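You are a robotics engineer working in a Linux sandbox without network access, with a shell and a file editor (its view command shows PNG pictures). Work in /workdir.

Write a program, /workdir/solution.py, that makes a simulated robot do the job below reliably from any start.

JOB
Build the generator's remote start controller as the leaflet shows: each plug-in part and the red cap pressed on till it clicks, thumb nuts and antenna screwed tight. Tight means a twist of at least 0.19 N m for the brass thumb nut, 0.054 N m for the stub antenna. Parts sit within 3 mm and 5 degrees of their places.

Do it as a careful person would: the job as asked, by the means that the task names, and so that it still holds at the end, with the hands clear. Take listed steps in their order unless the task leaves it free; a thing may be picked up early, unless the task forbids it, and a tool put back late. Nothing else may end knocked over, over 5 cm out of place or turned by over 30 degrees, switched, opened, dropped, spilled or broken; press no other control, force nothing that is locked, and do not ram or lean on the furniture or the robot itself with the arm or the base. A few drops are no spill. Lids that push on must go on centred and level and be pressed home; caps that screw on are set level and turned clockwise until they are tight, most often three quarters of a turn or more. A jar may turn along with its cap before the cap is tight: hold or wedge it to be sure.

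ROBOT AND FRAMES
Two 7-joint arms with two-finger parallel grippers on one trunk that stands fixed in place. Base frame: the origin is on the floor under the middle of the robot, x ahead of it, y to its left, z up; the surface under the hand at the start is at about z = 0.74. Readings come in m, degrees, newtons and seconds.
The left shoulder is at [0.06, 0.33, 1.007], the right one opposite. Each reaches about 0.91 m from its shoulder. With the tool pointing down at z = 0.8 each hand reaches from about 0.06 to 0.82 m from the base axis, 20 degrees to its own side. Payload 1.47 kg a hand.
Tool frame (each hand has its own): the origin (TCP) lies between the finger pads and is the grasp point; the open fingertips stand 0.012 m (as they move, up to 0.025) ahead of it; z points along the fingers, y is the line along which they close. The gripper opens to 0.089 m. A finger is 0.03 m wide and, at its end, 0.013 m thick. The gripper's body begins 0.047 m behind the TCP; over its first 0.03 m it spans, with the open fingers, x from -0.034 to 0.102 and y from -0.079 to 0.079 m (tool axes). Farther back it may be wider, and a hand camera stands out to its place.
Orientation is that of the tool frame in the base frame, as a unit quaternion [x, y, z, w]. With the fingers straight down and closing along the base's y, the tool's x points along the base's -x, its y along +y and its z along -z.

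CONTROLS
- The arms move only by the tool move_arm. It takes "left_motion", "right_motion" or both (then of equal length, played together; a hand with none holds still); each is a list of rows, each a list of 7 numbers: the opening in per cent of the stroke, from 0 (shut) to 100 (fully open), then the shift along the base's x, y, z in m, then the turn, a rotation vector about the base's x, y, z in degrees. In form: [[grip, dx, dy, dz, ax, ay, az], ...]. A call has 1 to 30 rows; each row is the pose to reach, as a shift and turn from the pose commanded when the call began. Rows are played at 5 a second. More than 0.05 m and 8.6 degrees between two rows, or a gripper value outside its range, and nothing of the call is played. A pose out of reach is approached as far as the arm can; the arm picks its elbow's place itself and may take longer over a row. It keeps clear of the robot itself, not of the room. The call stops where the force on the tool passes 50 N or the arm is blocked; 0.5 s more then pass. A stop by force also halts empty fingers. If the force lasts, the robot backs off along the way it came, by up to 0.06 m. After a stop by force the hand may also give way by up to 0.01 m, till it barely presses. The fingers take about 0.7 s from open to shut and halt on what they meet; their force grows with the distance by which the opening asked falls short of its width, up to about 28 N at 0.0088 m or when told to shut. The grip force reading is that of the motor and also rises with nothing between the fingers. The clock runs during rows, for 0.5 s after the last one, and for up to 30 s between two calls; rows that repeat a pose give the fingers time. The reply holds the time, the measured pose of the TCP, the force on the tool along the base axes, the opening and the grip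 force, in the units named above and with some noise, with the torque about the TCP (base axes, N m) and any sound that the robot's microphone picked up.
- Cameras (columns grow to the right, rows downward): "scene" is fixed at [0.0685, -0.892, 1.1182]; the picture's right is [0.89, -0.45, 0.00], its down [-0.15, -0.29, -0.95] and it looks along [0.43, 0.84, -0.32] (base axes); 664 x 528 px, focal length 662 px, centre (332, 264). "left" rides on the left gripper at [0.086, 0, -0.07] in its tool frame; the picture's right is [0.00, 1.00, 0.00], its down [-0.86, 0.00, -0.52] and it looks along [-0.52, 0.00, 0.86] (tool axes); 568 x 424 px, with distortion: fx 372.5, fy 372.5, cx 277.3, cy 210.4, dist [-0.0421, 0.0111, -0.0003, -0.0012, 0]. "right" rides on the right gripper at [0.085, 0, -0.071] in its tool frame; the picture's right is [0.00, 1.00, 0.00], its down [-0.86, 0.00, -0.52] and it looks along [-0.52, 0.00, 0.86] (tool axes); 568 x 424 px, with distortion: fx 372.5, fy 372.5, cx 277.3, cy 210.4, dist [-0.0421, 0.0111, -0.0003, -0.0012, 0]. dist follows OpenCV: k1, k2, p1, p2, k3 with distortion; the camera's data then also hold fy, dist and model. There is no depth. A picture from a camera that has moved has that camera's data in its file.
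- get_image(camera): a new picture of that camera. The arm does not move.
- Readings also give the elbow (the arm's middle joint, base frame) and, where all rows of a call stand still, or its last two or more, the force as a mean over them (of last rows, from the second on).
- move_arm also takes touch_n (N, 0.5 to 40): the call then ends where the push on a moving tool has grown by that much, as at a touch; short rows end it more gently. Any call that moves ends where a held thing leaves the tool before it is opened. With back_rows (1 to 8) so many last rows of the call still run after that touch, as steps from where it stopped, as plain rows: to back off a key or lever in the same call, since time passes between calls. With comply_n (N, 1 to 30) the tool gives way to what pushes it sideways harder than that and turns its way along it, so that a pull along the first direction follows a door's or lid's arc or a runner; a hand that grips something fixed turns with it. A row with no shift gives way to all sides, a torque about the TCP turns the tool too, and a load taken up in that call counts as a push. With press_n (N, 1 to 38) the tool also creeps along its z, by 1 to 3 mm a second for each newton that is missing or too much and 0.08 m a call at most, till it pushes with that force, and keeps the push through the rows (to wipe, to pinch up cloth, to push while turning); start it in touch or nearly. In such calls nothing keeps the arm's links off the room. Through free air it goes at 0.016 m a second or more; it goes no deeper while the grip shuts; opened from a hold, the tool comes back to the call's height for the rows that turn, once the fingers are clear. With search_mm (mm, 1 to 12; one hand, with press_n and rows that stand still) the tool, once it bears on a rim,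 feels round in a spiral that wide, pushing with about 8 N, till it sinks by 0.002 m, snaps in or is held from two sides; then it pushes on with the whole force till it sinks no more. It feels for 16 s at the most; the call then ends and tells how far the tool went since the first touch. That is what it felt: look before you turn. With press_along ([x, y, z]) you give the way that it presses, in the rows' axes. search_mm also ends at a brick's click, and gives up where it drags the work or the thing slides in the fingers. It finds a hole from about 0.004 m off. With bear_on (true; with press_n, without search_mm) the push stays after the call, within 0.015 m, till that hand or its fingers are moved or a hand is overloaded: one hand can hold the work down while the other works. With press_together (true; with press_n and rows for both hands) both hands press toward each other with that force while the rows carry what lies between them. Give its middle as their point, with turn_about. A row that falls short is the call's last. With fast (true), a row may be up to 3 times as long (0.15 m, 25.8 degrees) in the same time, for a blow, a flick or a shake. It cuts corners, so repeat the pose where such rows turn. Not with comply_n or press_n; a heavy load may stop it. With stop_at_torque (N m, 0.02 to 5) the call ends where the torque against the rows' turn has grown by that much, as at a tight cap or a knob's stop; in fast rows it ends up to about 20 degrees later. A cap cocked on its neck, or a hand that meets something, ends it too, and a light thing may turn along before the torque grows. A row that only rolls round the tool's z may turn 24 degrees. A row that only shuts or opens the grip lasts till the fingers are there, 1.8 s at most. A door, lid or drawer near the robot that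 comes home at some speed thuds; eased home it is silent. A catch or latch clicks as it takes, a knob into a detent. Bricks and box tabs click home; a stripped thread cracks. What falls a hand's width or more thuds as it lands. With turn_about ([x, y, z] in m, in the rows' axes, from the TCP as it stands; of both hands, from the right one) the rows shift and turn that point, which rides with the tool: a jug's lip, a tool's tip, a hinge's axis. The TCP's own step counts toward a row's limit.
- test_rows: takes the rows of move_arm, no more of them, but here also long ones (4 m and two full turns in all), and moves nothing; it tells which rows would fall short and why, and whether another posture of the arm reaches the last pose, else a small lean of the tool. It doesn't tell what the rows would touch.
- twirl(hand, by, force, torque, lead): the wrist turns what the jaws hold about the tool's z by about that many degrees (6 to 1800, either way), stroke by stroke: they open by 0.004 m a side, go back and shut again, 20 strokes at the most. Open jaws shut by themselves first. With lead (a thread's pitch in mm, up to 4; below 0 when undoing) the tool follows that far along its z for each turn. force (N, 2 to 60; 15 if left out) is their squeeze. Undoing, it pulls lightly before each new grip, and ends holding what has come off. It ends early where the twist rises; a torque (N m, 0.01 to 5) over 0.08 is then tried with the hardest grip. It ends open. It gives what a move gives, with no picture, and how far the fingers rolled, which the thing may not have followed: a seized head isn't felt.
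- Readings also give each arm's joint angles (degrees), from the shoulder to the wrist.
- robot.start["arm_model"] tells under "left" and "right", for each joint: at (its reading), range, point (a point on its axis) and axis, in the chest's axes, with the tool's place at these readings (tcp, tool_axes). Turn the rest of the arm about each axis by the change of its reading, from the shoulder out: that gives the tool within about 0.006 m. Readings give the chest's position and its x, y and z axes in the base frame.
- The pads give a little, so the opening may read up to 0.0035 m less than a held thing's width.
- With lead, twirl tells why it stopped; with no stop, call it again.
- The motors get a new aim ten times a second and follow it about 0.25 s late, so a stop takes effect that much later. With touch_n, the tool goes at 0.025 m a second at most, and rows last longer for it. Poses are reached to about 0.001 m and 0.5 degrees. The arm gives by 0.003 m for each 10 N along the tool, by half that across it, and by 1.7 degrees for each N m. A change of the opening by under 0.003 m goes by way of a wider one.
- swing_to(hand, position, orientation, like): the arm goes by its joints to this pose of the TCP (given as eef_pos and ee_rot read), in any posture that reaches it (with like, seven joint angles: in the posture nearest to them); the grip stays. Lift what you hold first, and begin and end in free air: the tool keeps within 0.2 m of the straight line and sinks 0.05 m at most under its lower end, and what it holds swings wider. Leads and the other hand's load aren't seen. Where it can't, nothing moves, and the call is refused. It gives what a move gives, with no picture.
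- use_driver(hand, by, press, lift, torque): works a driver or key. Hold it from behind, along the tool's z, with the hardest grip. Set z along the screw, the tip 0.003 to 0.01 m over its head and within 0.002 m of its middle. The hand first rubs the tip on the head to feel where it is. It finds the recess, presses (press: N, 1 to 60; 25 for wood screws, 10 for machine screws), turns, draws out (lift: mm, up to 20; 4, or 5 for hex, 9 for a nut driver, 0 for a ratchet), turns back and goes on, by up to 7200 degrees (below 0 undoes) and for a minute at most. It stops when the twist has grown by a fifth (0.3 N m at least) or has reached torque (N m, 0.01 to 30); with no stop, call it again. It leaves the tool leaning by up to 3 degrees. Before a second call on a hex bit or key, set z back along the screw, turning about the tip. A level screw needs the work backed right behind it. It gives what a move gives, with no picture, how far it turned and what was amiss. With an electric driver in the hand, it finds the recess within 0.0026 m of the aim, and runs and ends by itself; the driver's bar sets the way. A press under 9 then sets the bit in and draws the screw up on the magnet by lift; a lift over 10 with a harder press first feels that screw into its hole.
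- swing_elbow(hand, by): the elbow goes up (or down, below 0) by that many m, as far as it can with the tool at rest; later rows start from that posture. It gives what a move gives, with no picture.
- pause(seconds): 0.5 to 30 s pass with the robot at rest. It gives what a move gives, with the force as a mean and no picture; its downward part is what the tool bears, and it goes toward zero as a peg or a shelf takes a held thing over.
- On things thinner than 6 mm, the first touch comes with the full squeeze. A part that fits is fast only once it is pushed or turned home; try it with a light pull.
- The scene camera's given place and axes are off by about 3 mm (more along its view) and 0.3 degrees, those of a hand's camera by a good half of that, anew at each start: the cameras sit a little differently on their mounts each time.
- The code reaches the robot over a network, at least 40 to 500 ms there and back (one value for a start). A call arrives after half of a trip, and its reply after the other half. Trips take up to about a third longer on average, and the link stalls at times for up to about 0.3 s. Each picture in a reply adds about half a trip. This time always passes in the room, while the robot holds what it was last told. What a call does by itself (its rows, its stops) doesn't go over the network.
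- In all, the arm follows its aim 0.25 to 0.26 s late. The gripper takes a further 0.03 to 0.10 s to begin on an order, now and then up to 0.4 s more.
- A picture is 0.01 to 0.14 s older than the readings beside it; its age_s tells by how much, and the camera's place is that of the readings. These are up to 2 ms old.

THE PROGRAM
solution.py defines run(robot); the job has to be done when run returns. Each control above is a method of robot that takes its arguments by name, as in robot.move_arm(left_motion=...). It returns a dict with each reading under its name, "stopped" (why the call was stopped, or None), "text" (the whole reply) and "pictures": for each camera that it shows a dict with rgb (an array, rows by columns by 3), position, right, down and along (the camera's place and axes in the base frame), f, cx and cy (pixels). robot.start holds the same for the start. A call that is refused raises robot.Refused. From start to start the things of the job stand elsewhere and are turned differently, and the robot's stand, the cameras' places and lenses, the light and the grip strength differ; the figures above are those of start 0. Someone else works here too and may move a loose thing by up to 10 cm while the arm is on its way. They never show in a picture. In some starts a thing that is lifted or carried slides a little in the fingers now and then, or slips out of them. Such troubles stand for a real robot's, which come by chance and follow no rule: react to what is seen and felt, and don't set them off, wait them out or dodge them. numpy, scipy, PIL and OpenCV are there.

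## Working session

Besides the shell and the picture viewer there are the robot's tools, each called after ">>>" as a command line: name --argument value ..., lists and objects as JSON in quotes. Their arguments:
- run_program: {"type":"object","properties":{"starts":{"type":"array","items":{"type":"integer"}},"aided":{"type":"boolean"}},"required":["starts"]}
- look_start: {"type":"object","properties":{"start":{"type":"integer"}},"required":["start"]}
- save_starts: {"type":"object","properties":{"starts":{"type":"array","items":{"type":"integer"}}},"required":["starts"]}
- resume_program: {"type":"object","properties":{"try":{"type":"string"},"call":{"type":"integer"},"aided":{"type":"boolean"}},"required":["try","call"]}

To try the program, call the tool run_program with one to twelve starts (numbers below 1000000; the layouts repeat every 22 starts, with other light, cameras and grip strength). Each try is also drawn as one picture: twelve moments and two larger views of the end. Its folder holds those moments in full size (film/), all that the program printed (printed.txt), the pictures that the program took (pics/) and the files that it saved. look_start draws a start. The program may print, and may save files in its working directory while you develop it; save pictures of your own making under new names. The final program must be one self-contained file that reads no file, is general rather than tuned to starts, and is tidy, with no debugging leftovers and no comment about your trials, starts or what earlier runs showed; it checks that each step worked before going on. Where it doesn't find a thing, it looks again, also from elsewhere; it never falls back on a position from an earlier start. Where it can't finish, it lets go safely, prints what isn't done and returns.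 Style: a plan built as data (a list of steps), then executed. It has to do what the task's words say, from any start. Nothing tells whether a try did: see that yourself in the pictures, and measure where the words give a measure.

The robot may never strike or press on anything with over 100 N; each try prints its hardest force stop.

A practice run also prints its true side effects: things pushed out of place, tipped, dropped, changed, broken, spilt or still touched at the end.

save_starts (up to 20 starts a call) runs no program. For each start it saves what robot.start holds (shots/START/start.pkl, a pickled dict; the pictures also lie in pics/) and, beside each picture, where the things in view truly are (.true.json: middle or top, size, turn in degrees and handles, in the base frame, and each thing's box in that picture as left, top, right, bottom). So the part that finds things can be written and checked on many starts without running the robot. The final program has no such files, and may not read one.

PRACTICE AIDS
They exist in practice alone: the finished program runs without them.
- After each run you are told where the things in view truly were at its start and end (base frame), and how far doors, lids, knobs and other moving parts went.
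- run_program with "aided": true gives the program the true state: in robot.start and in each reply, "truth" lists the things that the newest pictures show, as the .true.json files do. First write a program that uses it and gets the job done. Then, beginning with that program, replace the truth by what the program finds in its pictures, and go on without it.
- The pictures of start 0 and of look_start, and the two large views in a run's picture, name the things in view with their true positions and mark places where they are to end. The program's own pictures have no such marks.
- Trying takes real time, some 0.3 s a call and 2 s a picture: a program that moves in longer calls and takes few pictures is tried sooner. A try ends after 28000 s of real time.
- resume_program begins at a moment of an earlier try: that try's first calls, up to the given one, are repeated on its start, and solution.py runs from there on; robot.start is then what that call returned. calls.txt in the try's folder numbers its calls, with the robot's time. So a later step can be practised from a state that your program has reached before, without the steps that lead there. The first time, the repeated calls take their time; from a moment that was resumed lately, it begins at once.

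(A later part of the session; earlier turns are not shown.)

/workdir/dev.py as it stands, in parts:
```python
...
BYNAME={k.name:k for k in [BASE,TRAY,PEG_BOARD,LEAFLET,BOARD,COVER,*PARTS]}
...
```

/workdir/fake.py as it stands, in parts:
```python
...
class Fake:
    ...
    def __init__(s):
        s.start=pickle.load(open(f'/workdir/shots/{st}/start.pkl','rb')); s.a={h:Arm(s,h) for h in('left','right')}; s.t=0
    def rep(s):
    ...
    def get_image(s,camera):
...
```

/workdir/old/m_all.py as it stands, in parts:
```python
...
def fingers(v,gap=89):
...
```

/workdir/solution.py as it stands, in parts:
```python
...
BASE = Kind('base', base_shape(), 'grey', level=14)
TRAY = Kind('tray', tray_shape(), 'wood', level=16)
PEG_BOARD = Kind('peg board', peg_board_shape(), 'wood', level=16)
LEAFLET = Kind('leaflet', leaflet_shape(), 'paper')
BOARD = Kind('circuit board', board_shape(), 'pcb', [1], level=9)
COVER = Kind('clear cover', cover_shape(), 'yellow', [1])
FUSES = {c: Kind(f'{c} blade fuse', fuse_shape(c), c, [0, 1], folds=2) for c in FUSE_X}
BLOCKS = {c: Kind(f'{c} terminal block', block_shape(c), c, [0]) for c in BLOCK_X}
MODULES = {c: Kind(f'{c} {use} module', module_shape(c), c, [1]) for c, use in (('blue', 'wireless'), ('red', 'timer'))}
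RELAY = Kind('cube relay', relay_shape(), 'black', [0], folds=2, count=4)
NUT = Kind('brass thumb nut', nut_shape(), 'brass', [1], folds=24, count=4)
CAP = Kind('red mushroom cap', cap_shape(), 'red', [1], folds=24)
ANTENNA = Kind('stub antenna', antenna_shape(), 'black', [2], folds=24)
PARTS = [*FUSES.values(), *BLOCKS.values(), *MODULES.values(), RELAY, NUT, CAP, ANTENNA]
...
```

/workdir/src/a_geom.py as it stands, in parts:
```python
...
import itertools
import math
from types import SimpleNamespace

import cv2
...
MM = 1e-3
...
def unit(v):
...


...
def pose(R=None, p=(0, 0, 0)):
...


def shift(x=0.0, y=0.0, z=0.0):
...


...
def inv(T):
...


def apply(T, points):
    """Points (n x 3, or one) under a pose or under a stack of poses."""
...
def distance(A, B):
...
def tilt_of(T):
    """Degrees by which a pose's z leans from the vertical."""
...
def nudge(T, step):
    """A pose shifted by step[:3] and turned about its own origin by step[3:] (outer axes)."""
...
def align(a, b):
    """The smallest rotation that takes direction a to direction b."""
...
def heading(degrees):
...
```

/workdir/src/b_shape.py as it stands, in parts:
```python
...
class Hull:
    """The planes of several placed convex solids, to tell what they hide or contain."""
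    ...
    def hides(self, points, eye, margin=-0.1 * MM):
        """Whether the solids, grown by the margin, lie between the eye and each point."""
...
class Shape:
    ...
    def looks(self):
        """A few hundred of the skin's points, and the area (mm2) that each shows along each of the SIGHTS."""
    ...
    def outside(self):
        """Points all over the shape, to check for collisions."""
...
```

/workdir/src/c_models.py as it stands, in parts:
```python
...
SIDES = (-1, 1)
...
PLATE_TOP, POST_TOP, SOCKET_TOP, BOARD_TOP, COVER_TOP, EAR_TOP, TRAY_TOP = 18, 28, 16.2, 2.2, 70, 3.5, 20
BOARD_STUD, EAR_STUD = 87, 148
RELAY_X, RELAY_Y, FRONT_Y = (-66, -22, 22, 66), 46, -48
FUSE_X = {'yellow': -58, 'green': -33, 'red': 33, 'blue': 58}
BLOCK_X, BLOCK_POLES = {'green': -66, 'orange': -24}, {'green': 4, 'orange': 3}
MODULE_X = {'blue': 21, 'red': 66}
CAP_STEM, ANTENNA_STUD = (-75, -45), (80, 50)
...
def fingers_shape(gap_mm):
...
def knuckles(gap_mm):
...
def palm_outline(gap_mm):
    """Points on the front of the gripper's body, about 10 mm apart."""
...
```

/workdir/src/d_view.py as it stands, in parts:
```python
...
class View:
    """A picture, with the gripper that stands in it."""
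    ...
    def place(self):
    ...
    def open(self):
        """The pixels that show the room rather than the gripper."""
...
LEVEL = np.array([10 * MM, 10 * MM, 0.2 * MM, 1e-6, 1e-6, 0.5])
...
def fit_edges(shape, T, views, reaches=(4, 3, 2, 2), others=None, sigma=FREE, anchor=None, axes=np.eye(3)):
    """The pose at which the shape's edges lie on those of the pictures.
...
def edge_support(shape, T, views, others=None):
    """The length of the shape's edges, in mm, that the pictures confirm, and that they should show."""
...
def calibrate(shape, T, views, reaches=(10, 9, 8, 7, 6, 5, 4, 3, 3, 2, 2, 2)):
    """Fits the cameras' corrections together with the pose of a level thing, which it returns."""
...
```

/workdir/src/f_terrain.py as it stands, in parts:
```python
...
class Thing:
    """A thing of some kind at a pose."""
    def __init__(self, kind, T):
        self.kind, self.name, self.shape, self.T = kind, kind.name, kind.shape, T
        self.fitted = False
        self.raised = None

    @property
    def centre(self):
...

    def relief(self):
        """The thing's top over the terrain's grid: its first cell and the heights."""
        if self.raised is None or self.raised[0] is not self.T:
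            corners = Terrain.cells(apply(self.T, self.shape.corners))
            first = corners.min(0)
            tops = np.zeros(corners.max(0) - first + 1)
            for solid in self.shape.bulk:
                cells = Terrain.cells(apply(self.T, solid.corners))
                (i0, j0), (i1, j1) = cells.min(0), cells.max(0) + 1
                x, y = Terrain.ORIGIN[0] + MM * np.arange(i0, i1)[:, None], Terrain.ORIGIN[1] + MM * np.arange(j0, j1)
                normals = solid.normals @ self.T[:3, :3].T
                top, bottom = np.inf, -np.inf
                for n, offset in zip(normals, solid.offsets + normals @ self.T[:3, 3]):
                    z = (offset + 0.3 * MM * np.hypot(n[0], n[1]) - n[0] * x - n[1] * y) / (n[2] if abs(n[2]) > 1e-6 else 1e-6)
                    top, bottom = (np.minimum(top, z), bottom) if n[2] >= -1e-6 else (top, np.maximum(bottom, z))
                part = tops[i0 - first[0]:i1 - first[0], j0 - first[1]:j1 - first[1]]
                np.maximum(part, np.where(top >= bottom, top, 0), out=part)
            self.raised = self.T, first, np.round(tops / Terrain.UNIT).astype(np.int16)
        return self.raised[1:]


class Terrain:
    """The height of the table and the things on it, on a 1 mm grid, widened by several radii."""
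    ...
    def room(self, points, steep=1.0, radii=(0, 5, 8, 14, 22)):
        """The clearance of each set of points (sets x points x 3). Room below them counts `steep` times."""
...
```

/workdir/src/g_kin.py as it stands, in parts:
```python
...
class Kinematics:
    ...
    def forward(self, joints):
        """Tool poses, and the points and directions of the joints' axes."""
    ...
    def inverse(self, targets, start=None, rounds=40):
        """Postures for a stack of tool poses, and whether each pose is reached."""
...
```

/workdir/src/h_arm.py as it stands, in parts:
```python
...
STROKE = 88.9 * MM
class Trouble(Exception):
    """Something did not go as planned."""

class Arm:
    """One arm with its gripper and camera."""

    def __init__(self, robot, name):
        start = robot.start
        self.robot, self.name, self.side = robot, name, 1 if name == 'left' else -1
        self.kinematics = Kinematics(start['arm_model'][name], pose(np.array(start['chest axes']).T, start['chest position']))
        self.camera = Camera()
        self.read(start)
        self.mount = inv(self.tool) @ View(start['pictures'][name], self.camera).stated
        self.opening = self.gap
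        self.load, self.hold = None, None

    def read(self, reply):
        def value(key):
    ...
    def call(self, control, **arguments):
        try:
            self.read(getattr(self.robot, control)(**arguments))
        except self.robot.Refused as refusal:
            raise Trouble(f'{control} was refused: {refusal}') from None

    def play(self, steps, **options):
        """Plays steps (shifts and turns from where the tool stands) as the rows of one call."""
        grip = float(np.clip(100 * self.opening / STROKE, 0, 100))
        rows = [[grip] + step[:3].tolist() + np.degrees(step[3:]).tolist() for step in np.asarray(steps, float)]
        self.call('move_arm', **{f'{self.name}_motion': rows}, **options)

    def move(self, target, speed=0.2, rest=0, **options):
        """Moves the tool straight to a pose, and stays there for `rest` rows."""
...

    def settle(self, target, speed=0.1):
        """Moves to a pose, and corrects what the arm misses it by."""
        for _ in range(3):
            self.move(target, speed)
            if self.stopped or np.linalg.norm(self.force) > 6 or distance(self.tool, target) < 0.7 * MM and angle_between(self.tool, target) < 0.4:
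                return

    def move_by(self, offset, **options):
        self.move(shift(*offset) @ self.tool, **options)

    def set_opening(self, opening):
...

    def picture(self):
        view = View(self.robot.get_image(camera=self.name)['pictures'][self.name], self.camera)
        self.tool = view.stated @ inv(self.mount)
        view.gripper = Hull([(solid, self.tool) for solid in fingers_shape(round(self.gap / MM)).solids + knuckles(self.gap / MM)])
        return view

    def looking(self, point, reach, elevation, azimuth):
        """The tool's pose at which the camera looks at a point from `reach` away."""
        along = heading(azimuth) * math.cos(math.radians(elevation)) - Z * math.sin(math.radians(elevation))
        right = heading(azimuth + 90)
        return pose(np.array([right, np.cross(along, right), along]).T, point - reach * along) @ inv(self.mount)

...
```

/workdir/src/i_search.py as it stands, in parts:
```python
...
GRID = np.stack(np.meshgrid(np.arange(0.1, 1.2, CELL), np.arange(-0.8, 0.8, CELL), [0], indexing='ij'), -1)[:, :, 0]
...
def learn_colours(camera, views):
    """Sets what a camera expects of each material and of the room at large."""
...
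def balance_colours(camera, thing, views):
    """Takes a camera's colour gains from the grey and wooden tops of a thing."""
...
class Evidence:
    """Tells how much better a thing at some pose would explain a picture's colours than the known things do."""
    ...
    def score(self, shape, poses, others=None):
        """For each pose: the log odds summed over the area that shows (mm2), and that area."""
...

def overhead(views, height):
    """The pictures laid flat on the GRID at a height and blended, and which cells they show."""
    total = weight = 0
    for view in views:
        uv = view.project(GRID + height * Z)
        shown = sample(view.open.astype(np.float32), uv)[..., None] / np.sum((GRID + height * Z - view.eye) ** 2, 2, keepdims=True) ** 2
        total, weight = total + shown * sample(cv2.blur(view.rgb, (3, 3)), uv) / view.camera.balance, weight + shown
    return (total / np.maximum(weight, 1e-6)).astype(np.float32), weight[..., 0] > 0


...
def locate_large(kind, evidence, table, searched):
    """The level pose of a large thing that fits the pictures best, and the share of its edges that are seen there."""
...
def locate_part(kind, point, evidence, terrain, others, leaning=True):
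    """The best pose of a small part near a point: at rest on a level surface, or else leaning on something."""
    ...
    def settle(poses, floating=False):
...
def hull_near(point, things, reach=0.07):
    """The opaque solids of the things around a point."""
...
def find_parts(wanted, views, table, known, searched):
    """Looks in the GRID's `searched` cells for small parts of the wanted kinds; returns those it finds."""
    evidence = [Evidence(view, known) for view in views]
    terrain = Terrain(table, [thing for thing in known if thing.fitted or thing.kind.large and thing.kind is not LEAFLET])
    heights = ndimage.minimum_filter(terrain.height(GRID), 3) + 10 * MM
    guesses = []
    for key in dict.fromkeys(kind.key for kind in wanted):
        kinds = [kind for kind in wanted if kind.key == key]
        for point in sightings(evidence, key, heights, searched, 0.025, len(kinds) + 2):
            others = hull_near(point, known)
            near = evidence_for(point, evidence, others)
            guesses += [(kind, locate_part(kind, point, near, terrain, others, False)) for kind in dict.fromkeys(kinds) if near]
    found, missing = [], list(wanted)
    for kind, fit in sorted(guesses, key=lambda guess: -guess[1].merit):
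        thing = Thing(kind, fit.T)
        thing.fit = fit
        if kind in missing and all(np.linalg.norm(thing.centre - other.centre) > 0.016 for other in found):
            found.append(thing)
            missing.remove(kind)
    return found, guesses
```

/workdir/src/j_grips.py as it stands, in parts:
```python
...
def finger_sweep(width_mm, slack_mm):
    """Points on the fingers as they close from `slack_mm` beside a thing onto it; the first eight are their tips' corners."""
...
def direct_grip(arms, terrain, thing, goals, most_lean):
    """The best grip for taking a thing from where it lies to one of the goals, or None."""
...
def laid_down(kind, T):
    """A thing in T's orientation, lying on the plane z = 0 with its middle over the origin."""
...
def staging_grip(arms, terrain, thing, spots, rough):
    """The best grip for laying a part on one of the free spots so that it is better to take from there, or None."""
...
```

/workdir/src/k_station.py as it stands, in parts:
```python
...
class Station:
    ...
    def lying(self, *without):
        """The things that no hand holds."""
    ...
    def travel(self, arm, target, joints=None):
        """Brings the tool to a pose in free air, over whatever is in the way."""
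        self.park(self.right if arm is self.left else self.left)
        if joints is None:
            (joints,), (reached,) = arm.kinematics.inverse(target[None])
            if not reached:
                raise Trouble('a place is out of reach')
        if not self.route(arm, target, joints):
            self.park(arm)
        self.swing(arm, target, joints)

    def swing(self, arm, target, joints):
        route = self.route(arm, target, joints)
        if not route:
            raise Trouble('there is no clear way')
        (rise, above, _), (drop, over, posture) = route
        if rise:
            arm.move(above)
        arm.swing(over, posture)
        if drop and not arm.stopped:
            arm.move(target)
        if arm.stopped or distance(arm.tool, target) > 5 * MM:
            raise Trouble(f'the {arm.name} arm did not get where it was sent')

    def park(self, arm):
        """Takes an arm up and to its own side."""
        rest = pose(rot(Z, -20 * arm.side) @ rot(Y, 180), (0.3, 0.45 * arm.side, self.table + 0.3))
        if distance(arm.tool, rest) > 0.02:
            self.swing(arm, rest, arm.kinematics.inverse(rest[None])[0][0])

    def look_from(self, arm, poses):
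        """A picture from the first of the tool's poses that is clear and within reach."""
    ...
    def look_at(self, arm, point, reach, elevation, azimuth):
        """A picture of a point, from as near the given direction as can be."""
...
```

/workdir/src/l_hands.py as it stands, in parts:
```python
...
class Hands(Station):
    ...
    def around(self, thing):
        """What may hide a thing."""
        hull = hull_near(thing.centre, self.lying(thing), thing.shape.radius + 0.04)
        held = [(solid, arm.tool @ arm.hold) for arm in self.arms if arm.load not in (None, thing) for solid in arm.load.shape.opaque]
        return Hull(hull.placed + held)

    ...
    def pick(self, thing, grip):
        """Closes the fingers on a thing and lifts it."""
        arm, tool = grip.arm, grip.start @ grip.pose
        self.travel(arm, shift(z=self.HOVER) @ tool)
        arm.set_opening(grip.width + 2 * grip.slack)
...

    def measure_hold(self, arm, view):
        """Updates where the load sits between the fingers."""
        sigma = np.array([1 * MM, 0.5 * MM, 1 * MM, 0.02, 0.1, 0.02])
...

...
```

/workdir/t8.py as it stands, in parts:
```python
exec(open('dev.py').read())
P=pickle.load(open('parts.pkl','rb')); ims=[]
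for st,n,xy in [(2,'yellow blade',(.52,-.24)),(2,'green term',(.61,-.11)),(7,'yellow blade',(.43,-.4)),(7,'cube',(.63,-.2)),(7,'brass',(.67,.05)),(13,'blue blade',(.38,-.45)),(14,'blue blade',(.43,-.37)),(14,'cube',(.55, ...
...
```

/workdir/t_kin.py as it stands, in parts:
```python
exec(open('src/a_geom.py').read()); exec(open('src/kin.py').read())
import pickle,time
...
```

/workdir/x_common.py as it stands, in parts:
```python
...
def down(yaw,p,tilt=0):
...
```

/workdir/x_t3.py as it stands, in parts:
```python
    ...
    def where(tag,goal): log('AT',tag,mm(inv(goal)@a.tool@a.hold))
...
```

```bash
cd /workdir && python3 - <<'E'
s=open('src/i_search.py').read()
i=s.index("    found, missing = [], list(wanted)")
s=s[:i]+'''    found, missing = [], list(wanted)
    for kind, fit in sorted(guesses, key=lambda guess: -guess[1].merit * guess[1].support):
        thing = Thing(kind, fit.T)
        others = found + [other for other in known if not other.kind.large]
        if kind in missing and plausible(fit) and all(np.linalg.norm(thing.centre - other.centre) > 0.014 for other in others):
            found.append(thing)
            missing.remove(kind)
    return found
'''
s=s.replace('''def overhead(views''','''def plausible(fit):
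    return fit.odds > 0.5 and fit.support > 0.18


def overhead(views''')
open('src/i_search.py','w').write(s)

s=open('src/h_arm.py').read()
s=s.replace('''        self.load, self.hold = None, None
''','''        self.load, self.hold = None, None
        self.clicked = False
''')
s=s.replace('''            self.read(getattr(self.robot, control)(**arguments))
        except self.robot.Refused as refusal:
            raise Trouble(f'{control} was refused: {refusal}') from None
''','''            reply = getattr(self.robot, control)(**arguments)
        except self.robot.Refused as refusal:
            raise Refusal(f'{control} was refused: {refusal}') from None
        self.clicked |= bool(re.search('heard:.*(snap|click)', reply['text']))
        if control != 'get_image':
            self.read(reply)
        return reply
''')
s=s.replace('''class Arm:''','''class Refusal(Trouble):
    """The robot would not carry out a call."""


class Arm:''')
s=s.replace('''        grip = float(np.clip(100 * self.opening / STROKE, 0, 100))
        rows = [[grip] + step[:3].tolist() + np.degrees(step[3:]).tolist() for step in np.asarray(steps, float)]''','''        steps = np.asarray(steps, float)
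        grips = np.clip(100 * np.broadcast_to(self.opening if openings is None else openings, len(steps)) / STROKE, 0, 100)
        rows = np.c_[grips, steps[:, :3], np.degrees(steps[:, 3:])].tolist()''').replace("def play(self, steps, **options):","def play(self, steps, openings=None, **options):")
s=s.replace("View(self.robot.get_image(camera=self.name)['pictures']","View(self.call('get_image', camera=self.name)['pictures']")
s=s.replace('''    def move_by(self''','''    def press(self, force, **options):
        """Pushes the tool straight down with a force."""
        self.play(np.zeros((2 if options else 8, 6)), press_n=force, press_along=[0, 0, -1], **options)

    def move_by(self''')
open('src/h_arm.py','w').write(s)
s=open('src/a_geom.py').read()
s=s.replace("import math\n","import math\nimport re\n")
open('src/a_geom.py','w').write(s)
s=open('src/f_terrain.py').read()
s=s.replace('''        self.fitted = False
''','''        self.fitted = False
        self.views = []
''')
open('src/f_terrain.py','w').write(s)
s=open('src/k_station.py').read()
s=s.replace('''        arm.swing(over, posture)
''','''        try:
            arm.swing(over, posture)
        except Refusal:
            self.creep(arm, posture)
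''').replace('''    def park(self, arm):''','''    def creep(self, arm, posture):
        """Follows the way of a swing with plain moves."""
        count = 2 + int(np.abs(posture - arm.joints).max() / 25)
        for T in arm.kinematics.forward(np.linspace(arm.joints, posture, count)[1:])[0]:
            arm.move(T)
            if arm.stopped:
                return

    def park(self, arm):''').replace('''        if not self.route(arm, target, joints):
            self.park(arm)
        self.swing(arm, target, joints)

    def swing(self, arm, target, joints):
        route = self.route(arm, target, joints)
        if not route:
''','''        route = self.route(arm, target, joints)
        if not route:
            self.park(arm)
        self.swing(arm, target, route or self.route(arm, target, joints))

    def swing(self, arm, target, route):
        if not route:
''').replace("self.swing(arm, rest, arm.kinematics.inverse(rest[None])[0][0])","self.swing(arm, rest, self.route(arm, rest, arm.kinematics.inverse(rest[None])[0][0]))")
open('src/k_station.py','w').write(s)
E
cat > src/l_eyes.py <<'E'

# ---------------------------------------------------------------- finding things

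class Lost(Trouble):
    """A thing is not where it was taken to be."""

    def __init__(self, thing):
        super().__init__(f'the {thing.name} is not where it was')
        self.thing = thing


class Eyes(Station):
    """Finds the things on the table and keeps track of them."""
    # points to look at (ahead of the base's middle, and to the arm's side), distances, elevations, and azimuths toward the other side
    SWEEP = [((-0.04, 0.2), 0.34, 62, 0), ((0.19, 0.2), 0.34, 60, 0), ((0.19, 0.42), 0.34, 60, 0), ((-0.04, 0.42), 0.34, 62, 0),
             ((0.0, 0.36), 0.34, 58, 90), ((0.2, 0.3), 0.33, 55, 70), ((0.16, 0.0), 0.28, 60, 60)]
    SECOND_SWEEP = [((-0.08, 0.1), 0.27, 70, 60), ((-0.05, 0.3), 0.27, 70, -50), ((-0.03, 0.52), 0.3, 65, -50), ((0.25, 0.5), 0.3, 60, -30),
                    ((0.3, 0.3), 0.3, 55, 10), ((0.13, 0.28), 0.27, 75, -40), ((0.28, 0.12), 0.28, 55, 30), ((0.08, 0.08), 0.26, 75, 0)]
    AROUND_BASE = [((0, 0), 0.26, 50, 0), ((0, 0), 0.25, 48, 90), ((0, 0), 0.26, 65, 165), ((0, 0), 0.27, 62, -50)]

    def the(self, kind):
        return next((thing for thing in self.things if thing.kind is kind), None)

    def missing(self):
        """The kinds of the things that have yet to be found."""
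        known = collections.Counter(thing.kind for thing in self.things)
        return [kind for kind in (BOARD, COVER, *PARTS) for _ in range(kind.count - known[kind])]

    def nearest_arm(self, point):
        return self.left if point[1] > 0 else self.right

    def on_table(self, points, inset=0.0):
        """Whether points lie over the part of the table that is in front of the leaflet or beside it."""
        x, y, _ = np.moveaxis(apply(inv(self.the(BASE).T), points), -1, 0)
        inside = (np.abs(x) < 0.61 - inset) & (y > inset - 0.135) & (y < 0.5 - inset)
        if self.the(LEAFLET):
            x, y, _ = np.moveaxis(apply(inv(self.the(LEAFLET).T), points), -1, 0)
            inside &= (y < -inset) | (np.abs(x) > 0.21 + inset)
        return inside

    def sweep(self, arm, stops):
        base = self.the(BASE).centre
        views = [self.look_at(arm, base + (ahead, aside * arm.side, 0), reach, elevation, -azimuth * arm.side)
                 for (ahead, aside), reach, elevation, azimuth in stops]
        return [view for view in views if view]

    def find_base(self):
        views = [arm.first_view for arm in self.arms]
        for arm, x, y in ((self.right, 0.47, -0.03), (self.left, 0.47, 0.15), (self.right, 0.47, -0.2), (self.left, 0.6, 0.0)):
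            views += filter(None, [self.look_at(arm, np.array([x, y, self.table]), 0.42, 68, 0)])
            for camera in (self.left.camera, self.right.camera):
                learn_colours(camera, [view for view in views if view.camera is camera])
            T, support = locate_large(BASE, [Evidence(view) for view in views], self.table, GRID[..., 0] > 0)
            if support > 0.33:
                self.things.append(Thing(BASE, T))
                return views
        raise Trouble('the base was not found')

    def find_large(self, kinds, views):
        evidence = [Evidence(view, self.lying()) for view in views]
        for kind in kinds:
            free = self.on_table(GRID) & (self.terrain().height(GRID, 5) < self.table + 2 * MM)
            T, support = locate_large(kind, evidence, self.table, free)
            if support > 0.25:
                self.things.append(Thing(kind, T))

    def find_missing(self, views, searched):
        """Looks in the pictures for the things that have yet to be found."""
        self.find_large([kind for kind in self.missing() if kind.large], views)
        self.things += find_parts([kind for kind in self.missing() if not kind.large], views, self.table, self.lying(),
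                                  searched & self.on_table(GRID))

    def survey(self):
        """Finds the base, corrects the cameras by it, and finds everything else."""
        views = self.find_base()
        base = self.the(BASE)
        for arm in (self.right, self.left):
            wide, close = self.sweep(arm, self.SWEEP), self.sweep(arm, self.AROUND_BASE)
            base.T = calibrate(base.shape, base.T, close)
            balance_colours(arm.camera, base, close)
            views += wide
            base.views += close
            learn_colours(arm.camera, [view for view in views + close if view.camera is arm.camera])
        self.find_large((BOARD, COVER, LEAFLET, TRAY, PEG_BOARD), views)
        self.find_missing(views + base.views, True)
        if self.missing():
            self.search_everywhere(self.SECOND_SWEEP)

    def search_everywhere(self, stops):
        self.find_missing([view for arm in sorted(self.arms, key=lambda arm: -arm.tool[0, 3]) for view in self.sweep(arm, stops)], True)

    def search_around(self, point):
        """Looks for what is missing within a hand's length of a point."""
        arm, count = self.nearest_arm(point), len(self.missing())
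        views = []
        for stops in ((0, -70), (50, -130)):
            views += filter(None, [self.look_at(arm, point, 0.31, 68, azimuth * arm.side) for azimuth in stops])
            self.find_missing(views, np.linalg.norm(GRID[..., :2] - point[:2], axis=2) < 0.16)
            if len(self.missing()) < count:
                return

    def around(self, thing):
        """What may hide a thing."""
        hull = hull_near(thing.centre, self.lying(thing), thing.shape.radius + 0.04)
        held = [(solid, arm.tool @ arm.hold) for arm in self.arms if arm.load not in (None, thing) for solid in arm.load.shape.opaque]
        return Hull(hull.placed + held)

    def support(self, thing, views):
        found, total = edge_support(thing.shape, thing.T, views, self.around(thing))
        return found / (total + 10)

    def refit_level(self, thing, views, reaches=(6, 4, 3, 2, 2)):
        thing.T = fit_edges(thing.shape, thing.T, views, reaches, self.around(thing), LEVEL * (1, 1, 0.01, 1, 1, 1))

    def close_views(self, arm, thing):
        """Pictures of a thing from close by, from the two sides on which it shows best."""
        reach = 0.175 + 0.7 * thing.shape.radius
        points = apply(thing.T, thing.shape.looks.points[::8])
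        blocking = Hull([(solid, other.T) for other in self.lying(thing) for solid in other.shape.bulk
                         if np.linalg.norm(other.centre - thing.centre) < other.shape.radius + 0.05])
        outward = math.degrees(math.atan2(*(thing.centre - arm.kinematics.shoulder)[1::-1]))
        stops = list(itertools.product((52, 68), outward + np.arange(-120, 121, 30)))
        poses = np.array([arm.looking(thing.centre, reach, *stop) for stop in stops])
        postures, reached = arm.kinematics.inverse(poses)
        costs = np.array([3 * blocking.hides(points, (T @ arm.mount)[:3, 3], -MM).mean() + elevation / 100 + abs(azimuth - outward) / 600
                          for T, (elevation, azimuth) in zip(poses, stops)])
        costs[~reached | (arm.room(self.terrain(), postures) < self.SWING_ROOM)] = np.inf
        views = []
        while len(views) < 2 and np.isfinite(costs.min()):
            best = costs.argmin()
            views += filter(None, [self.look_from(arm, poses[[best]])])
            costs += [max(0, 80 - abs(azimuth - stops[best][1])) / 60 for _, azimuth in stops]
            costs[best] = np.inf
        return views or list(filter(None, [self.look_at(arm, thing.centre, reach + 0.06, 45, outward)]))

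    def refit_part(self, thing, views, kinds):
        """Measures a part afresh, as the kind that fits the pictures best."""
        evidence = [Evidence(view, self.lying(thing)) for view in views]
        under = Terrain(self.table, [other for other in self.lying(thing) if other.kind is not LEAFLET])
        fits = {kind: locate_part(kind, thing.centre, evidence, under, self.around(thing)) for kind in kinds}
        kind = max(fits, key=lambda kind: fits[kind].merit * (1.15 if kind is thing.kind else 1))
        return kind, fits[kind]

    def inspect(self, thing):
        """Measures a thing from close by, and makes sure of what it is."""
        thing.views = self.close_views(self.nearest_arm(thing.centre), thing)
        if thing.kind.large:
            self.refit_level(thing, thing.views, (8, 6, 4, 3, 2, 2))
            if self.support(thing, thing.views) < 0.3:
                raise Lost(thing)
            return
        alike = {other.kind for other in self.things if other.kind.key == thing.kind.key and not (other.fitted or other.kind.large)}
        kind, fit = self.refit_part(thing, thing.views, [kind for kind in PARTS if kind in alike])
        if not plausible(fit):
            raise Lost(thing)
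        if kind is not thing.kind:
            other = next(other for other in self.things if other.kind is kind and not other.fitted)
            other.become(thing.kind)
            thing.become(kind)
        thing.T = fit.T

    def still_there(self, thing, view):
        """Whether a picture shows a thing where it was measured."""
        if thing.kind.large:
            return self.support(thing, [view]) > 0.25
        odds, area = Evidence(view, self.lying(thing)).score(thing.shape, thing.T[None], self.around(thing))[:, 0]
        return odds > 0.2 * area - 40
E
cat > src/m_hands.py <<'E'

# ---------------------------------------------------------------- taking things and putting them down

class Hands(Eyes):
    """Picks things up and puts them down."""
    HOVER = 45 * MM

    def free_spots(self, arm, thing, count=3):
        """Level places with room around them, on the table or the tray, each with its worth."""
        terrain = self.terrain(thing)
        points = GRID[::5, ::5].reshape(-1, 3) + self.table * Z
        points = points[self.on_table(points, 0.06)]
        if self.the(TRAY):
            points = np.vstack([points, apply(self.the(TRAY).T, [(x * MM, y * MM, TRAY_TOP * MM) for x in (-70, 0, 70) for y in (-39, 39)])])
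        ring = np.array([heading(a) for a in range(0, 360, 30)])
        rises = [terrain.height(points[:, None] + radius * ring, 22).max(1) - points[:, 2] for radius in (0.012, 0.035, 0.06, 0.085)]
        out = points[:, :2] - arm.kinematics.shoulder[:2]
        worth = (-0.3 * sum(rise > 3 * MM for rise in rises) - 5 * np.maximum(np.abs(np.linalg.norm(out, axis=1) - 0.45) - 0.05, 0)
                 - 0.5 * np.abs(np.arctan2(out[:, 1], out[:, 0])))
        worth[np.maximum(rises[0], rises[1]) > 0.5 * MM] -= 0.5
        worth[rises[0] > 0.5 * MM] = -np.inf
        spots = []
        while len(spots) < count and np.isfinite(worth.max()):
            spots.append((points[worth.argmax()], worth.max()))
            worth[np.linalg.norm(points - spots[-1][0], axis=1) < 0.07] = -np.inf
        return spots

    def plan_staging(self, thing):
        terrain, spots = self.terrain(thing), {arm: self.free_spots(arm, thing) for arm in self.arms}
        arms = [arm for arm in self.arms if arm.side * thing.centre[1] > -0.12]
        grip = staging_grip(arms, terrain, thing, spots, rough=False)
        if not grip or grip.firmness < 0.5 or grip.slack < 2 * MM:
            options = filter(None, [grip, staging_grip(arms, terrain, thing, spots, rough=True)])
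            grip = max(options, key=lambda grip: grip.firmness + min(grip.slack / (3 * MM), 1), default=None)
        return grip

    def neighbours(self, thing, reach):
        """The loose parts that come within a distance of a thing, the nearest first."""
        points = apply(thing.T, thing.shape.outside[::4])
        gaps = {other: np.linalg.norm(apply(other.T, other.shape.outside[::4])[:, None, :2] - points[:, :2], axis=2).min()
                for other in self.lying(thing) if not (other.fitted or other.kind.large) and distance(other.T, thing.T) < 0.3}
        return sorted([other for other in gaps if gaps[other] < reach], key=gaps.get)

    def lies_on(self, other, thing):
        points = apply(thing.T, thing.shape.outside[::2])
        return other.centre[2] > thing.centre[2] + 3 * MM and np.mean(Terrain(0.0, [other]).height(points) > points[:, 2]) > 0.08

    def set_aside(self, thing, depth=2):
        """Lays a part that has been measured on a free spot, or else the part that is in its way."""
        covered = [other for other in self.neighbours(thing, 3 * MM) if self.lies_on(other, thing)]
        grip = None if covered and depth else self.plan_staging(thing)
        if grip:
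            self.take(thing, grip)
            self.put_down(grip.arm, grip.goal)
            return
        in_the_way = covered or self.neighbours(thing, 0.025)
        if not (in_the_way and depth):
            raise Trouble(f'the {thing.name} cannot be gripped where it lies')
        self.inspect(in_the_way[0])
        self.set_aside(in_the_way[0], depth - 1)

    def take(self, thing, grip):
        """Closes the fingers on a thing and lifts it."""
        arm, tool = grip.arm, grip.start @ grip.pose
        out = unit(Z - tool[2, 1] * tool[:3, 1])
        rise = apply(thing.T, thing.shape.corners)[:, 2].max() - apply(tool, finger_sweep(round(grip.width / MM), 2))[:, 2].min()
        near = shift(*min(rise + 4 * MM, 20 * MM) * out) @ tool
        if abs(arm.opening - grip.width - 2 * grip.slack) > MM:
            arm.set_opening(grip.width + 2 * grip.slack)
        self.travel(arm, shift(z=max(0.025, rise - 0.012)) @ near)
        if not self.still_there(thing, arm.picture()):
            raise Lost(thing)
        arm.settle(near, touch_n=6 if rise > 0.03 else None)
        arm.move(tool, speed=0.025, touch_n=5)
        if distance(arm.tool, tool) > 2.5 * MM:
            raise Trouble(f'the fingers met something on their way down to the {thing.name}')
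        arm.set_opening(0)
        if not -6 * MM < arm.gap - grip.width < 3 * MM or arm.gap < 3 * MM:
            arm.set_opening(grip.width + 2 * grip.slack)
            raise Trouble(f'the fingers did not close on the {thing.name} as they should')
        arm.load, arm.hold = thing, inv(grip.pose)
        arm.hold[:3, 3] += (inv(arm.tool) @ tool)[:3, 3] * (1, 0, 1)
        arm.move_by(self.HOVER * Z, speed=0.08)
        self.check_load(arm)

    def check_load(self, arm):
        """Makes sure that the fingers still hold their load."""
        thing = arm.load
        thing.T = arm.tool @ arm.hold
        if arm.gap < 3 * MM:
            arm.load = None
            raise Lost(thing)

    def bring(self, arm, goal):
        """Carries the load to a pose."""
        self.travel(arm, goal @ inv(arm.hold))
        self.check_load(arm)

    def put_down(self, arm, goal):
        """Lowers the load till it bears, and lets go."""
        self.bring(arm, shift(z=0.03) @ goal)
        arm.move(shift(z=0.009) @ goal @ inv(arm.hold), speed=0.1)
        arm.move(shift(z=-0.004) @ goal @ inv(arm.hold), speed=0.015, touch_n=2)
        self.check_load(arm)
        self.release(arm, 3 * MM)

    def release(self, arm, slack):
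        """Lets go of the load and lifts the fingers off it."""
        thing = arm.load
        thing.T, arm.load = arm.tool @ arm.hold, None
        arm.set_opening(arm.gap + 2 * slack)
        self.withdraw(arm)

    def withdraw(self, arm):
        arm.move_by(self.HOVER * Z, speed=0.1)

    def measure_hold(self, arm, view):
        """Updates where the load sits between the fingers."""
        sigma = np.array([1 * MM, 0.3 * MM, 0.4 * MM, 0.01, 0.03, 0.01])
        T = fit_edges(arm.load.shape, arm.tool @ arm.hold, [view], (4, 3, 2, 2), None, sigma, axes=arm.tool[:3, :3])
        arm.hold, arm.load.T = inv(arm.tool) @ T, T
E
rm src/l_hands.py
python3 - <<'E'
s=open('/workdir/src/f_terrain.py').read()
s=s.replace('''    def relief(self):''','''    def become(self, kind):
        """Turns out to be of another kind, in the same place."""
        self.__init__(kind, self.T @ shift(*(self.shape.middle - kind.shape.middle)))

    def relief(self):''')
open('/workdir/src/f_terrain.py','w').write(s)
s=open('/workdir/src/h_arm.py').read()
s=s.replace('''        self.mount = inv(self.tool) @ View(start['pictures'][name], self.camera).stated
''','''        self.first_view = self.view(start)
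        self.mount = inv(self.tool) @ self.first_view.stated
''')
i=s.index("    def picture(self):"); j=s.index("    def looking(")
s=s[:i]+'''    def view(self, reply):
        gripper = fingers_shape(round(self.gap / MM)).solids + knuckles(self.gap / MM)
        return View(reply['pictures'][self.name], self.camera, Hull([(solid, self.tool) for solid in gripper]))

    def picture(self):
        reply = self.call('get_image', camera=self.name)
        self.tool = View(reply['pictures'][self.name], self.camera).stated @ inv(self.mount)
        return self.view(reply)

'''+s[j:]
s=s.replace('''def settle(self, target, speed=0.1):''','''def settle(self, target, speed=0.1, **options):''').replace("            self.move(target, speed)\n","            self.move(target, speed, **options)\n")
s=s.replace("self.call('move_arm', **{f'{self.name}_motion': rows}, **options)","self.call('move_arm', **{f'{self.name}_motion': rows}, **{key: value for key, value in options.items() if value})")
open('/workdir/src/h_arm.py','w').write(s)
E
cat > src/n_job.py <<'E'

# ---------------------------------------------------------------- the job

# action: how the thing goes on; host and seat (mm): where; entry (mm): how far above its seat it first meets the host;
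# lean: how far the tool may lean on it; torque (N m): how tight it is screwed
Step = collections.namedtuple('Step', 'action kind host seat entry lean torque', defaults=(0, None))

PLAN = [
    Step('set_on', BOARD, BASE, (0, 0, POST_TOP), 19),
    *[Step('screw', NUT, BASE, (a * BOARD_STUD, 0, POST_TOP + BOARD_TOP), 17, torque=0.27) for a in SIDES],
    *[Step('plug', FUSES[colour], BOARD, (x, 0, SOCKET_TOP), 11.2, 55) for colour, x in FUSE_X.items()],
    *[Step('plug', BLOCKS[colour], BOARD, (x, FRONT_Y, SOCKET_TOP), 7.6, 15) for colour, x in BLOCK_X.items()],
    *[Step('plug', MODULES[colour], BOARD, (x, FRONT_Y, SOCKET_TOP), 7.2, 15) for colour, x in MODULE_X.items()],
    *[Step('plug', RELAY, BOARD, (x, RELAY_Y, SOCKET_TOP), 8, 15) for x in RELAY_X],
    Step('set_on', COVER, BASE, (0, 0, PLATE_TOP), 21, 35),
    *[Step('screw', NUT, BASE, (a * EAR_STUD, 0, PLATE_TOP + EAR_TOP), 17, torque=0.27) for a in SIDES],
    Step('plug', CAP, COVER, (*CAP_STEM, 75), 10, 10),
    Step('screw', ANTENNA, COVER, (*ANTENNA_STUD, 72.8), 11, torque=0.085),
]


class Job(Hands):
    """Carries out the steps of the plan."""
    TRIES = 6
    THREAD = 7 * MM

    def seat(self, step):
        return self.the(step.host).T @ shift(*np.multiply(step.seat, MM))

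    def goals(self, step):
        """The poses in which the thing may be let go."""
        return shift(z=self.THREAD * (step.kind is NUT) + 2 * MM * step.kind.large) @ self.seat(step) @ step.kind.symmetries

    def choose(self, kind):
        """The loose thing of a kind that is the easiest to take; it is looked for if none is known."""
        for stops in (self.SWEEP, self.SECOND_SWEEP, None):
            things = [thing for thing in self.things if thing.kind is kind and not thing.fitted]
            if things:
                return min(things, key=lambda thing: tilt_of(thing.T) / 100 + distance(thing.T, self.the(BASE).T))
            if stops:
                self.search_everywhere(stops)
        raise Trouble(f'no {kind.name} was found')

    def in_the_way(self, step):
        """The loose parts that lie where a step needs room."""
        if step.action == 'plug' and step.kind is not CAP:
            return [thing for thing in self.neighbours(Thing(step.kind, self.seat(step)), 0.015) if thing.kind is not step.kind]
        return [thing for thing in self.neighbours(Thing(step.kind, self.seat(step)), 0.02) if thing.kind is not step.kind
                and thing.centre[2] > self.seat(step)[2, 3] - 0.03]

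    def fetch(self, step):
        """Clears the seat and takes the thing, after laying it better if need be; returns the grip."""
        for _ in range(16):
            blockers = self.in_the_way(step)
            thing = blockers[0] if blockers else self.choose(step.kind)
            self.inspect(thing)
            if blockers:
                self.set_aside(thing)
            elif thing.kind is step.kind:
                grip = self.plan_direct(thing, step)
                if grip:
                    self.take(thing, grip)
                    return grip
                if thing.kind.large:
                    raise Trouble(f'the {thing.name} is out of reach')
                self.set_aside(thing)
        raise Trouble(f'the {step.kind.name} could not be laid so as to be gripped')

    def plan_direct(self, thing, step):
        if any(self.lies_on(other, thing) for other in self.neighbours(thing, 3 * MM)) and not thing.kind.large:
            return None
        arms = [arm for arm in self.arms if arm.side * thing.centre[1] > -0.2]
        grip = direct_grip(arms, self.terrain(thing), thing, self.goals(step), step.lean)
        return grip if grip and grip.firmness > 0.45 else None

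    def aim(self, step, grip):
        """Brings the load just over its seat, measuring both on the way; returns the pose that it is to take."""
        arm, host = grip.arm, self.the(step.host)
        spin = pose((inv(self.seat(step)) @ grip.goal)[:3, :3])
        clear = max(step.entry * MM + 0.008, 0.025)
        if step.kind is COVER:
            clear = 0.065
        self.bring(arm, shift(z=clear + 0.012) @ self.seat(step) @ spin)
        arm.move(shift(z=clear) @ self.seat(step) @ spin @ inv(arm.hold), speed=0.08, rest=1)
        view = arm.picture()
        self.check_load(arm)
        self.measure_hold(arm, view)
        self.refit_level(host, [view])
        goal = self.seat(step) @ spin
        arm.settle(shift(z=step.entry * MM + 0.003) @ goal @ inv(arm.hold), speed=0.06)
        return goal

    def height(self, arm, goal):
        """How far the load is above a pose."""
        self.check_load(arm)
        return arm.load.T[2, 3] - goal[2, 3]

    def lower(self, arm, goal, touch):
        arm.move(shift(z=-0.003) @ goal @ inv(arm.hold), speed=0.015, touch_n=touch)

    def set_on(self, step, grip):
        """Lowers the board or the cover over its studs."""
        arm, goal = grip.arm, self.aim(step, grip)
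        self.lower(arm, goal, 4)
        if self.height(arm, goal) > 2.5 * MM:
            arm.press(10, search_mm=4)
        if self.height(arm, goal) > 2.5 * MM:
            raise Trouble(f'the {step.kind.name} did not go over its studs')
        thing = arm.load
        self.release(arm, 3 * MM)
        thing.T = goal
        self.inspect(thing)
        return thing

    def plug(self, step, grip):
        """Presses a part into its socket till it clicks."""
        arm, goal = grip.arm, self.aim(step, grip)
        arm.clicked = False
        self.lower(arm, goal, 3)
        if not arm.clicked:
            arm.press(30, search_mm=4)
        if not arm.clicked:
            raise Trouble(f'the {step.kind.name} did not click')
        thing = arm.load
        self.release(arm, 2 * MM)
        thing.T = goal
        return thing

    def roll_range(self, arm, tool, width):
        """How many degrees the open fingers can roll either way from a pose: counter-clockwise and clockwise."""
        terrain, limits = self.terrain(), []
        for side in (1, -1):
            angles = np.arange(0, 100, 2)
            tools = np.array([nudge(tool, [0, 0, 0, 0, 0, math.radians(side * a)]) for a in angles])
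            free = terrain.room(apply(tools, finger_sweep(width, 2)), 3, FINE) > 1.9 * MM
            free &= terrain.room(apply(tools, palm_outline(width)), 1, (3,)) > 2.9 * MM
            free &= np.abs(arm.joints[6] - side * angles) < 165
            limits.append(angles[max(np.argmin(np.r_[free, False]) - 1, 0)])
        return limits

    def screw(self, step, grip):
        """Sets a nut or the antenna on its stud and turns it tight."""
        arm, goal = grip.arm, self.aim(step, grip)
        self.lower(arm, goal, 3)
        if self.height(arm, goal) > self.THREAD + 2.5 * MM:
            arm.press(8, search_mm=3)
        if self.height(arm, goal) > self.THREAD + 2.5 * MM:
            raise Trouble(f'the {step.kind.name} did not go over its stud')
        thing, width = arm.load, arm.gap
        tool = pose(align(arm.tool[:3, 2], -Z) @ arm.tool[:3, :3], arm.tool[:3, 3])
        tool[:2, 3] = (goal @ inv(arm.hold))[:2, 3]
        back, forth = self.roll_range(arm, tool, round(width / MM))
        wide, squeeze = width + 5 * MM, width - 4 * MM
        rolled = lambda degrees: nudge(tool, [0, 0, 0, 0, 0, math.radians(degrees)])
        arm.move(rolled(-forth), stop_at_torque=0.1)
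        arm.set_opening(wide)
        span = back + forth
        rolls = np.linspace(0, -math.radians(span), 1 + math.ceil(span / 23))
        angles = np.r_[rolls, rolls[-1], rolls[::-1]]
        openings = np.where(np.arange(len(angles)) <= len(rolls), squeeze, wide)
        repeats = 30 // len(angles)
        for _ in range(math.ceil(13 * 360 / span / repeats)):
            arm.move(rolled(back))
            arm.play(np.tile(angles[:, None] * np.r_[0, 0, 0, Z], (repeats, 1)), np.tile(openings, repeats), stop_at_torque=0.37 * step.torque)
            if arm.stopped:
                break
        for _ in range(5):
            arm.set_opening(wide)
            arm.move(rolled(min(back, 20) - 2))
            arm.call('twirl', hand=arm.name, by=min(span, 40) - 6, force=15, torque=step.torque)
            if 'rose to the torque' in arm.text:
                break
        else:
            raise Trouble(f'the {step.kind.name} did not get tight')
        arm.load, thing.T = None, goal
        arm.set_opening(wide)
        self.withdraw(arm)
        return thing

    def recover(self, trouble):
        """Gets the hands empty and clear after some trouble, and looks for what has gone missing."""
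        for arm in self.arms:
            if arm.tool[2, 3] < self.table + 0.2:
                self.withdraw(arm)
            if arm.load:
                self.check_load(arm)
                self.lay_load_down(arm)
        if isinstance(trouble, Lost):
            self.things.remove(trouble.thing)
            self.search_around(np.r_[trouble.thing.centre[:2], self.table])

    def lay_load_down(self, arm):
        thing = arm.load
        spot = self.free_spots(arm, thing)[0][0]
        self.put_down(arm, shift(*spot) @ laid_down(thing.kind, thing.T))

    def carry_out(self, step):
        trouble = None
        for _ in range(self.TRIES):
            try:
                if trouble:
                    self.recover(trouble)
                getattr(self, step.action)(step, self.fetch(step)).fitted = True
                return
            except Trouble as next_trouble:
                trouble = next_trouble
                print(f'{step.kind.name}: {trouble}')
        raise trouble
E
cat > t4.py <<'E'
exec(open('dev.py').read())
from multiprocessing import Pool
class R: pass
def short(n): return ''.join(w[0] for w in n.split())
def one(st):
    r=R(); r.start=pickle.load(open(f'shots/{st}/start.pkl','rb')); S=Job(r)
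    S.things=[Thing(BYNAME[n],T) for n,T in pickle.load(open('cal.pkl','rb'))[st]['things']+pickle.load(open('parts.pkl','rb'))[st]]
    o=[]; t0=time.time()
    S.inspect=lambda t:None
    def take(t,g):
        g.arm.load=t; S.cur=t; o.append(f'{short(t.name)}{g.arm.name[0].upper()}{180-tilt_of(g.start@g.pose):.0f}/{180-tilt_of(g.goal@g.pose):.0f} f{g.firmness:.1f} s{g.slack*1e3:.0f}'+('' if g.firmness<1 or g.slack<0.003 else '*'))
    def put(a,goal): a.load.T=goal; a.load=None; o[-1]=o[-1].rstrip('*')+f'>{tilt_of(goal):.0f}'
    S.take,S.put_down=take,put
    for step in PLAN:
        if not [t for t in S.things if t.kind is step.kind and not t.fitted]: o.append('missing '+step.kind.name); continue
        try:
            g=S.fetch(step); t=g.arm.load; t.T=S.seat(step); t.fitted=True; g.arm.load=None
        except Trouble as e: o.append('!!! '+str(e)); t=S.choose(step.kind); t.T=S.seat(step); t.fitted=True
    print(st,' | '.join(x for x in o if not x.endswith('*') or x[:2]=='cc'),round(time.time()-t0),flush=True)
with Pool(2) as p: out=p.map(one,[int(a) for a in sys.argv[1:]] or range(22),1)
E
time python3 t4.py 3 7
```

```text
7 crR0/0 f1.7 s6>0 | btnL10/10 f1.6 s6>0 | ybfR0/0 f0.7 s5>87 | ybfR62/25 f0.6 s6 | gbfL47/40 f0.6 s6 | rbfR32/55 f0.7 s6 | bbfR37/50 f0.6 s6 | otbR15/15 f1.2 s6>90 | otbR30/60 f1.3 s6>0 | crR0/0 f1.4 s6>90 | crR30/60 f1.4 s6>0 | ccL20/20 f1.6 s6* | btnL17/30 f1.5 s3>0 | btnL16/20 f1.4 s6>0 28
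3 btnL10/10 f1.6 s6>0 | btnL20/20 f1.6 s6>0 | ybfR2/2 f1.3 s6>87 | ybfR37/50 f0.5 s6 | gbfR2/2 f1.3 s3>87 | gbfR62/25 f0.6 s6 | rbfR47/40 f0.6 s2 | bbfR57/30 f0.6 s6 | otbR0/0 f1.4 s6>90 | otbR0/0 f1.7 s6>90 | otbR0/0 f1.7 s6>90 | otbR0/0 f1.7 s6>90 | otbR0/0 f1.7 s6>90 | otbR0/0 f1.7 s6>90 | otbR0/0 f1.7 s6>90 | otbR0/0 f1.7 s6>90 | otbR0/0 f1.7 s6>90 | otbR0/0 f1.7 s6>90 | otbR0/0 f1.7 s6>90 | otbR0/0 f1.7 s6>90 | otbR0/0 f1.7 s6>90 | otbR0/0 f1.7 s6>90 | otbR0/0 f1.7 s6>90 | otbR0/0 f1.7 s6>90 | !!! the orange terminal block could not be laid so as to be gripped | rtmR10/60 f1.6 s6>0 | crR0/0 f1.1 s6>90 | crR30/60 f1.4 s6>0 | rmcL0/0 f1.7 s6>0 | ccL20/20 f1.6 s6* 43
real	0m43.698s
user	1m6.310s
sys	0m5.106s
```

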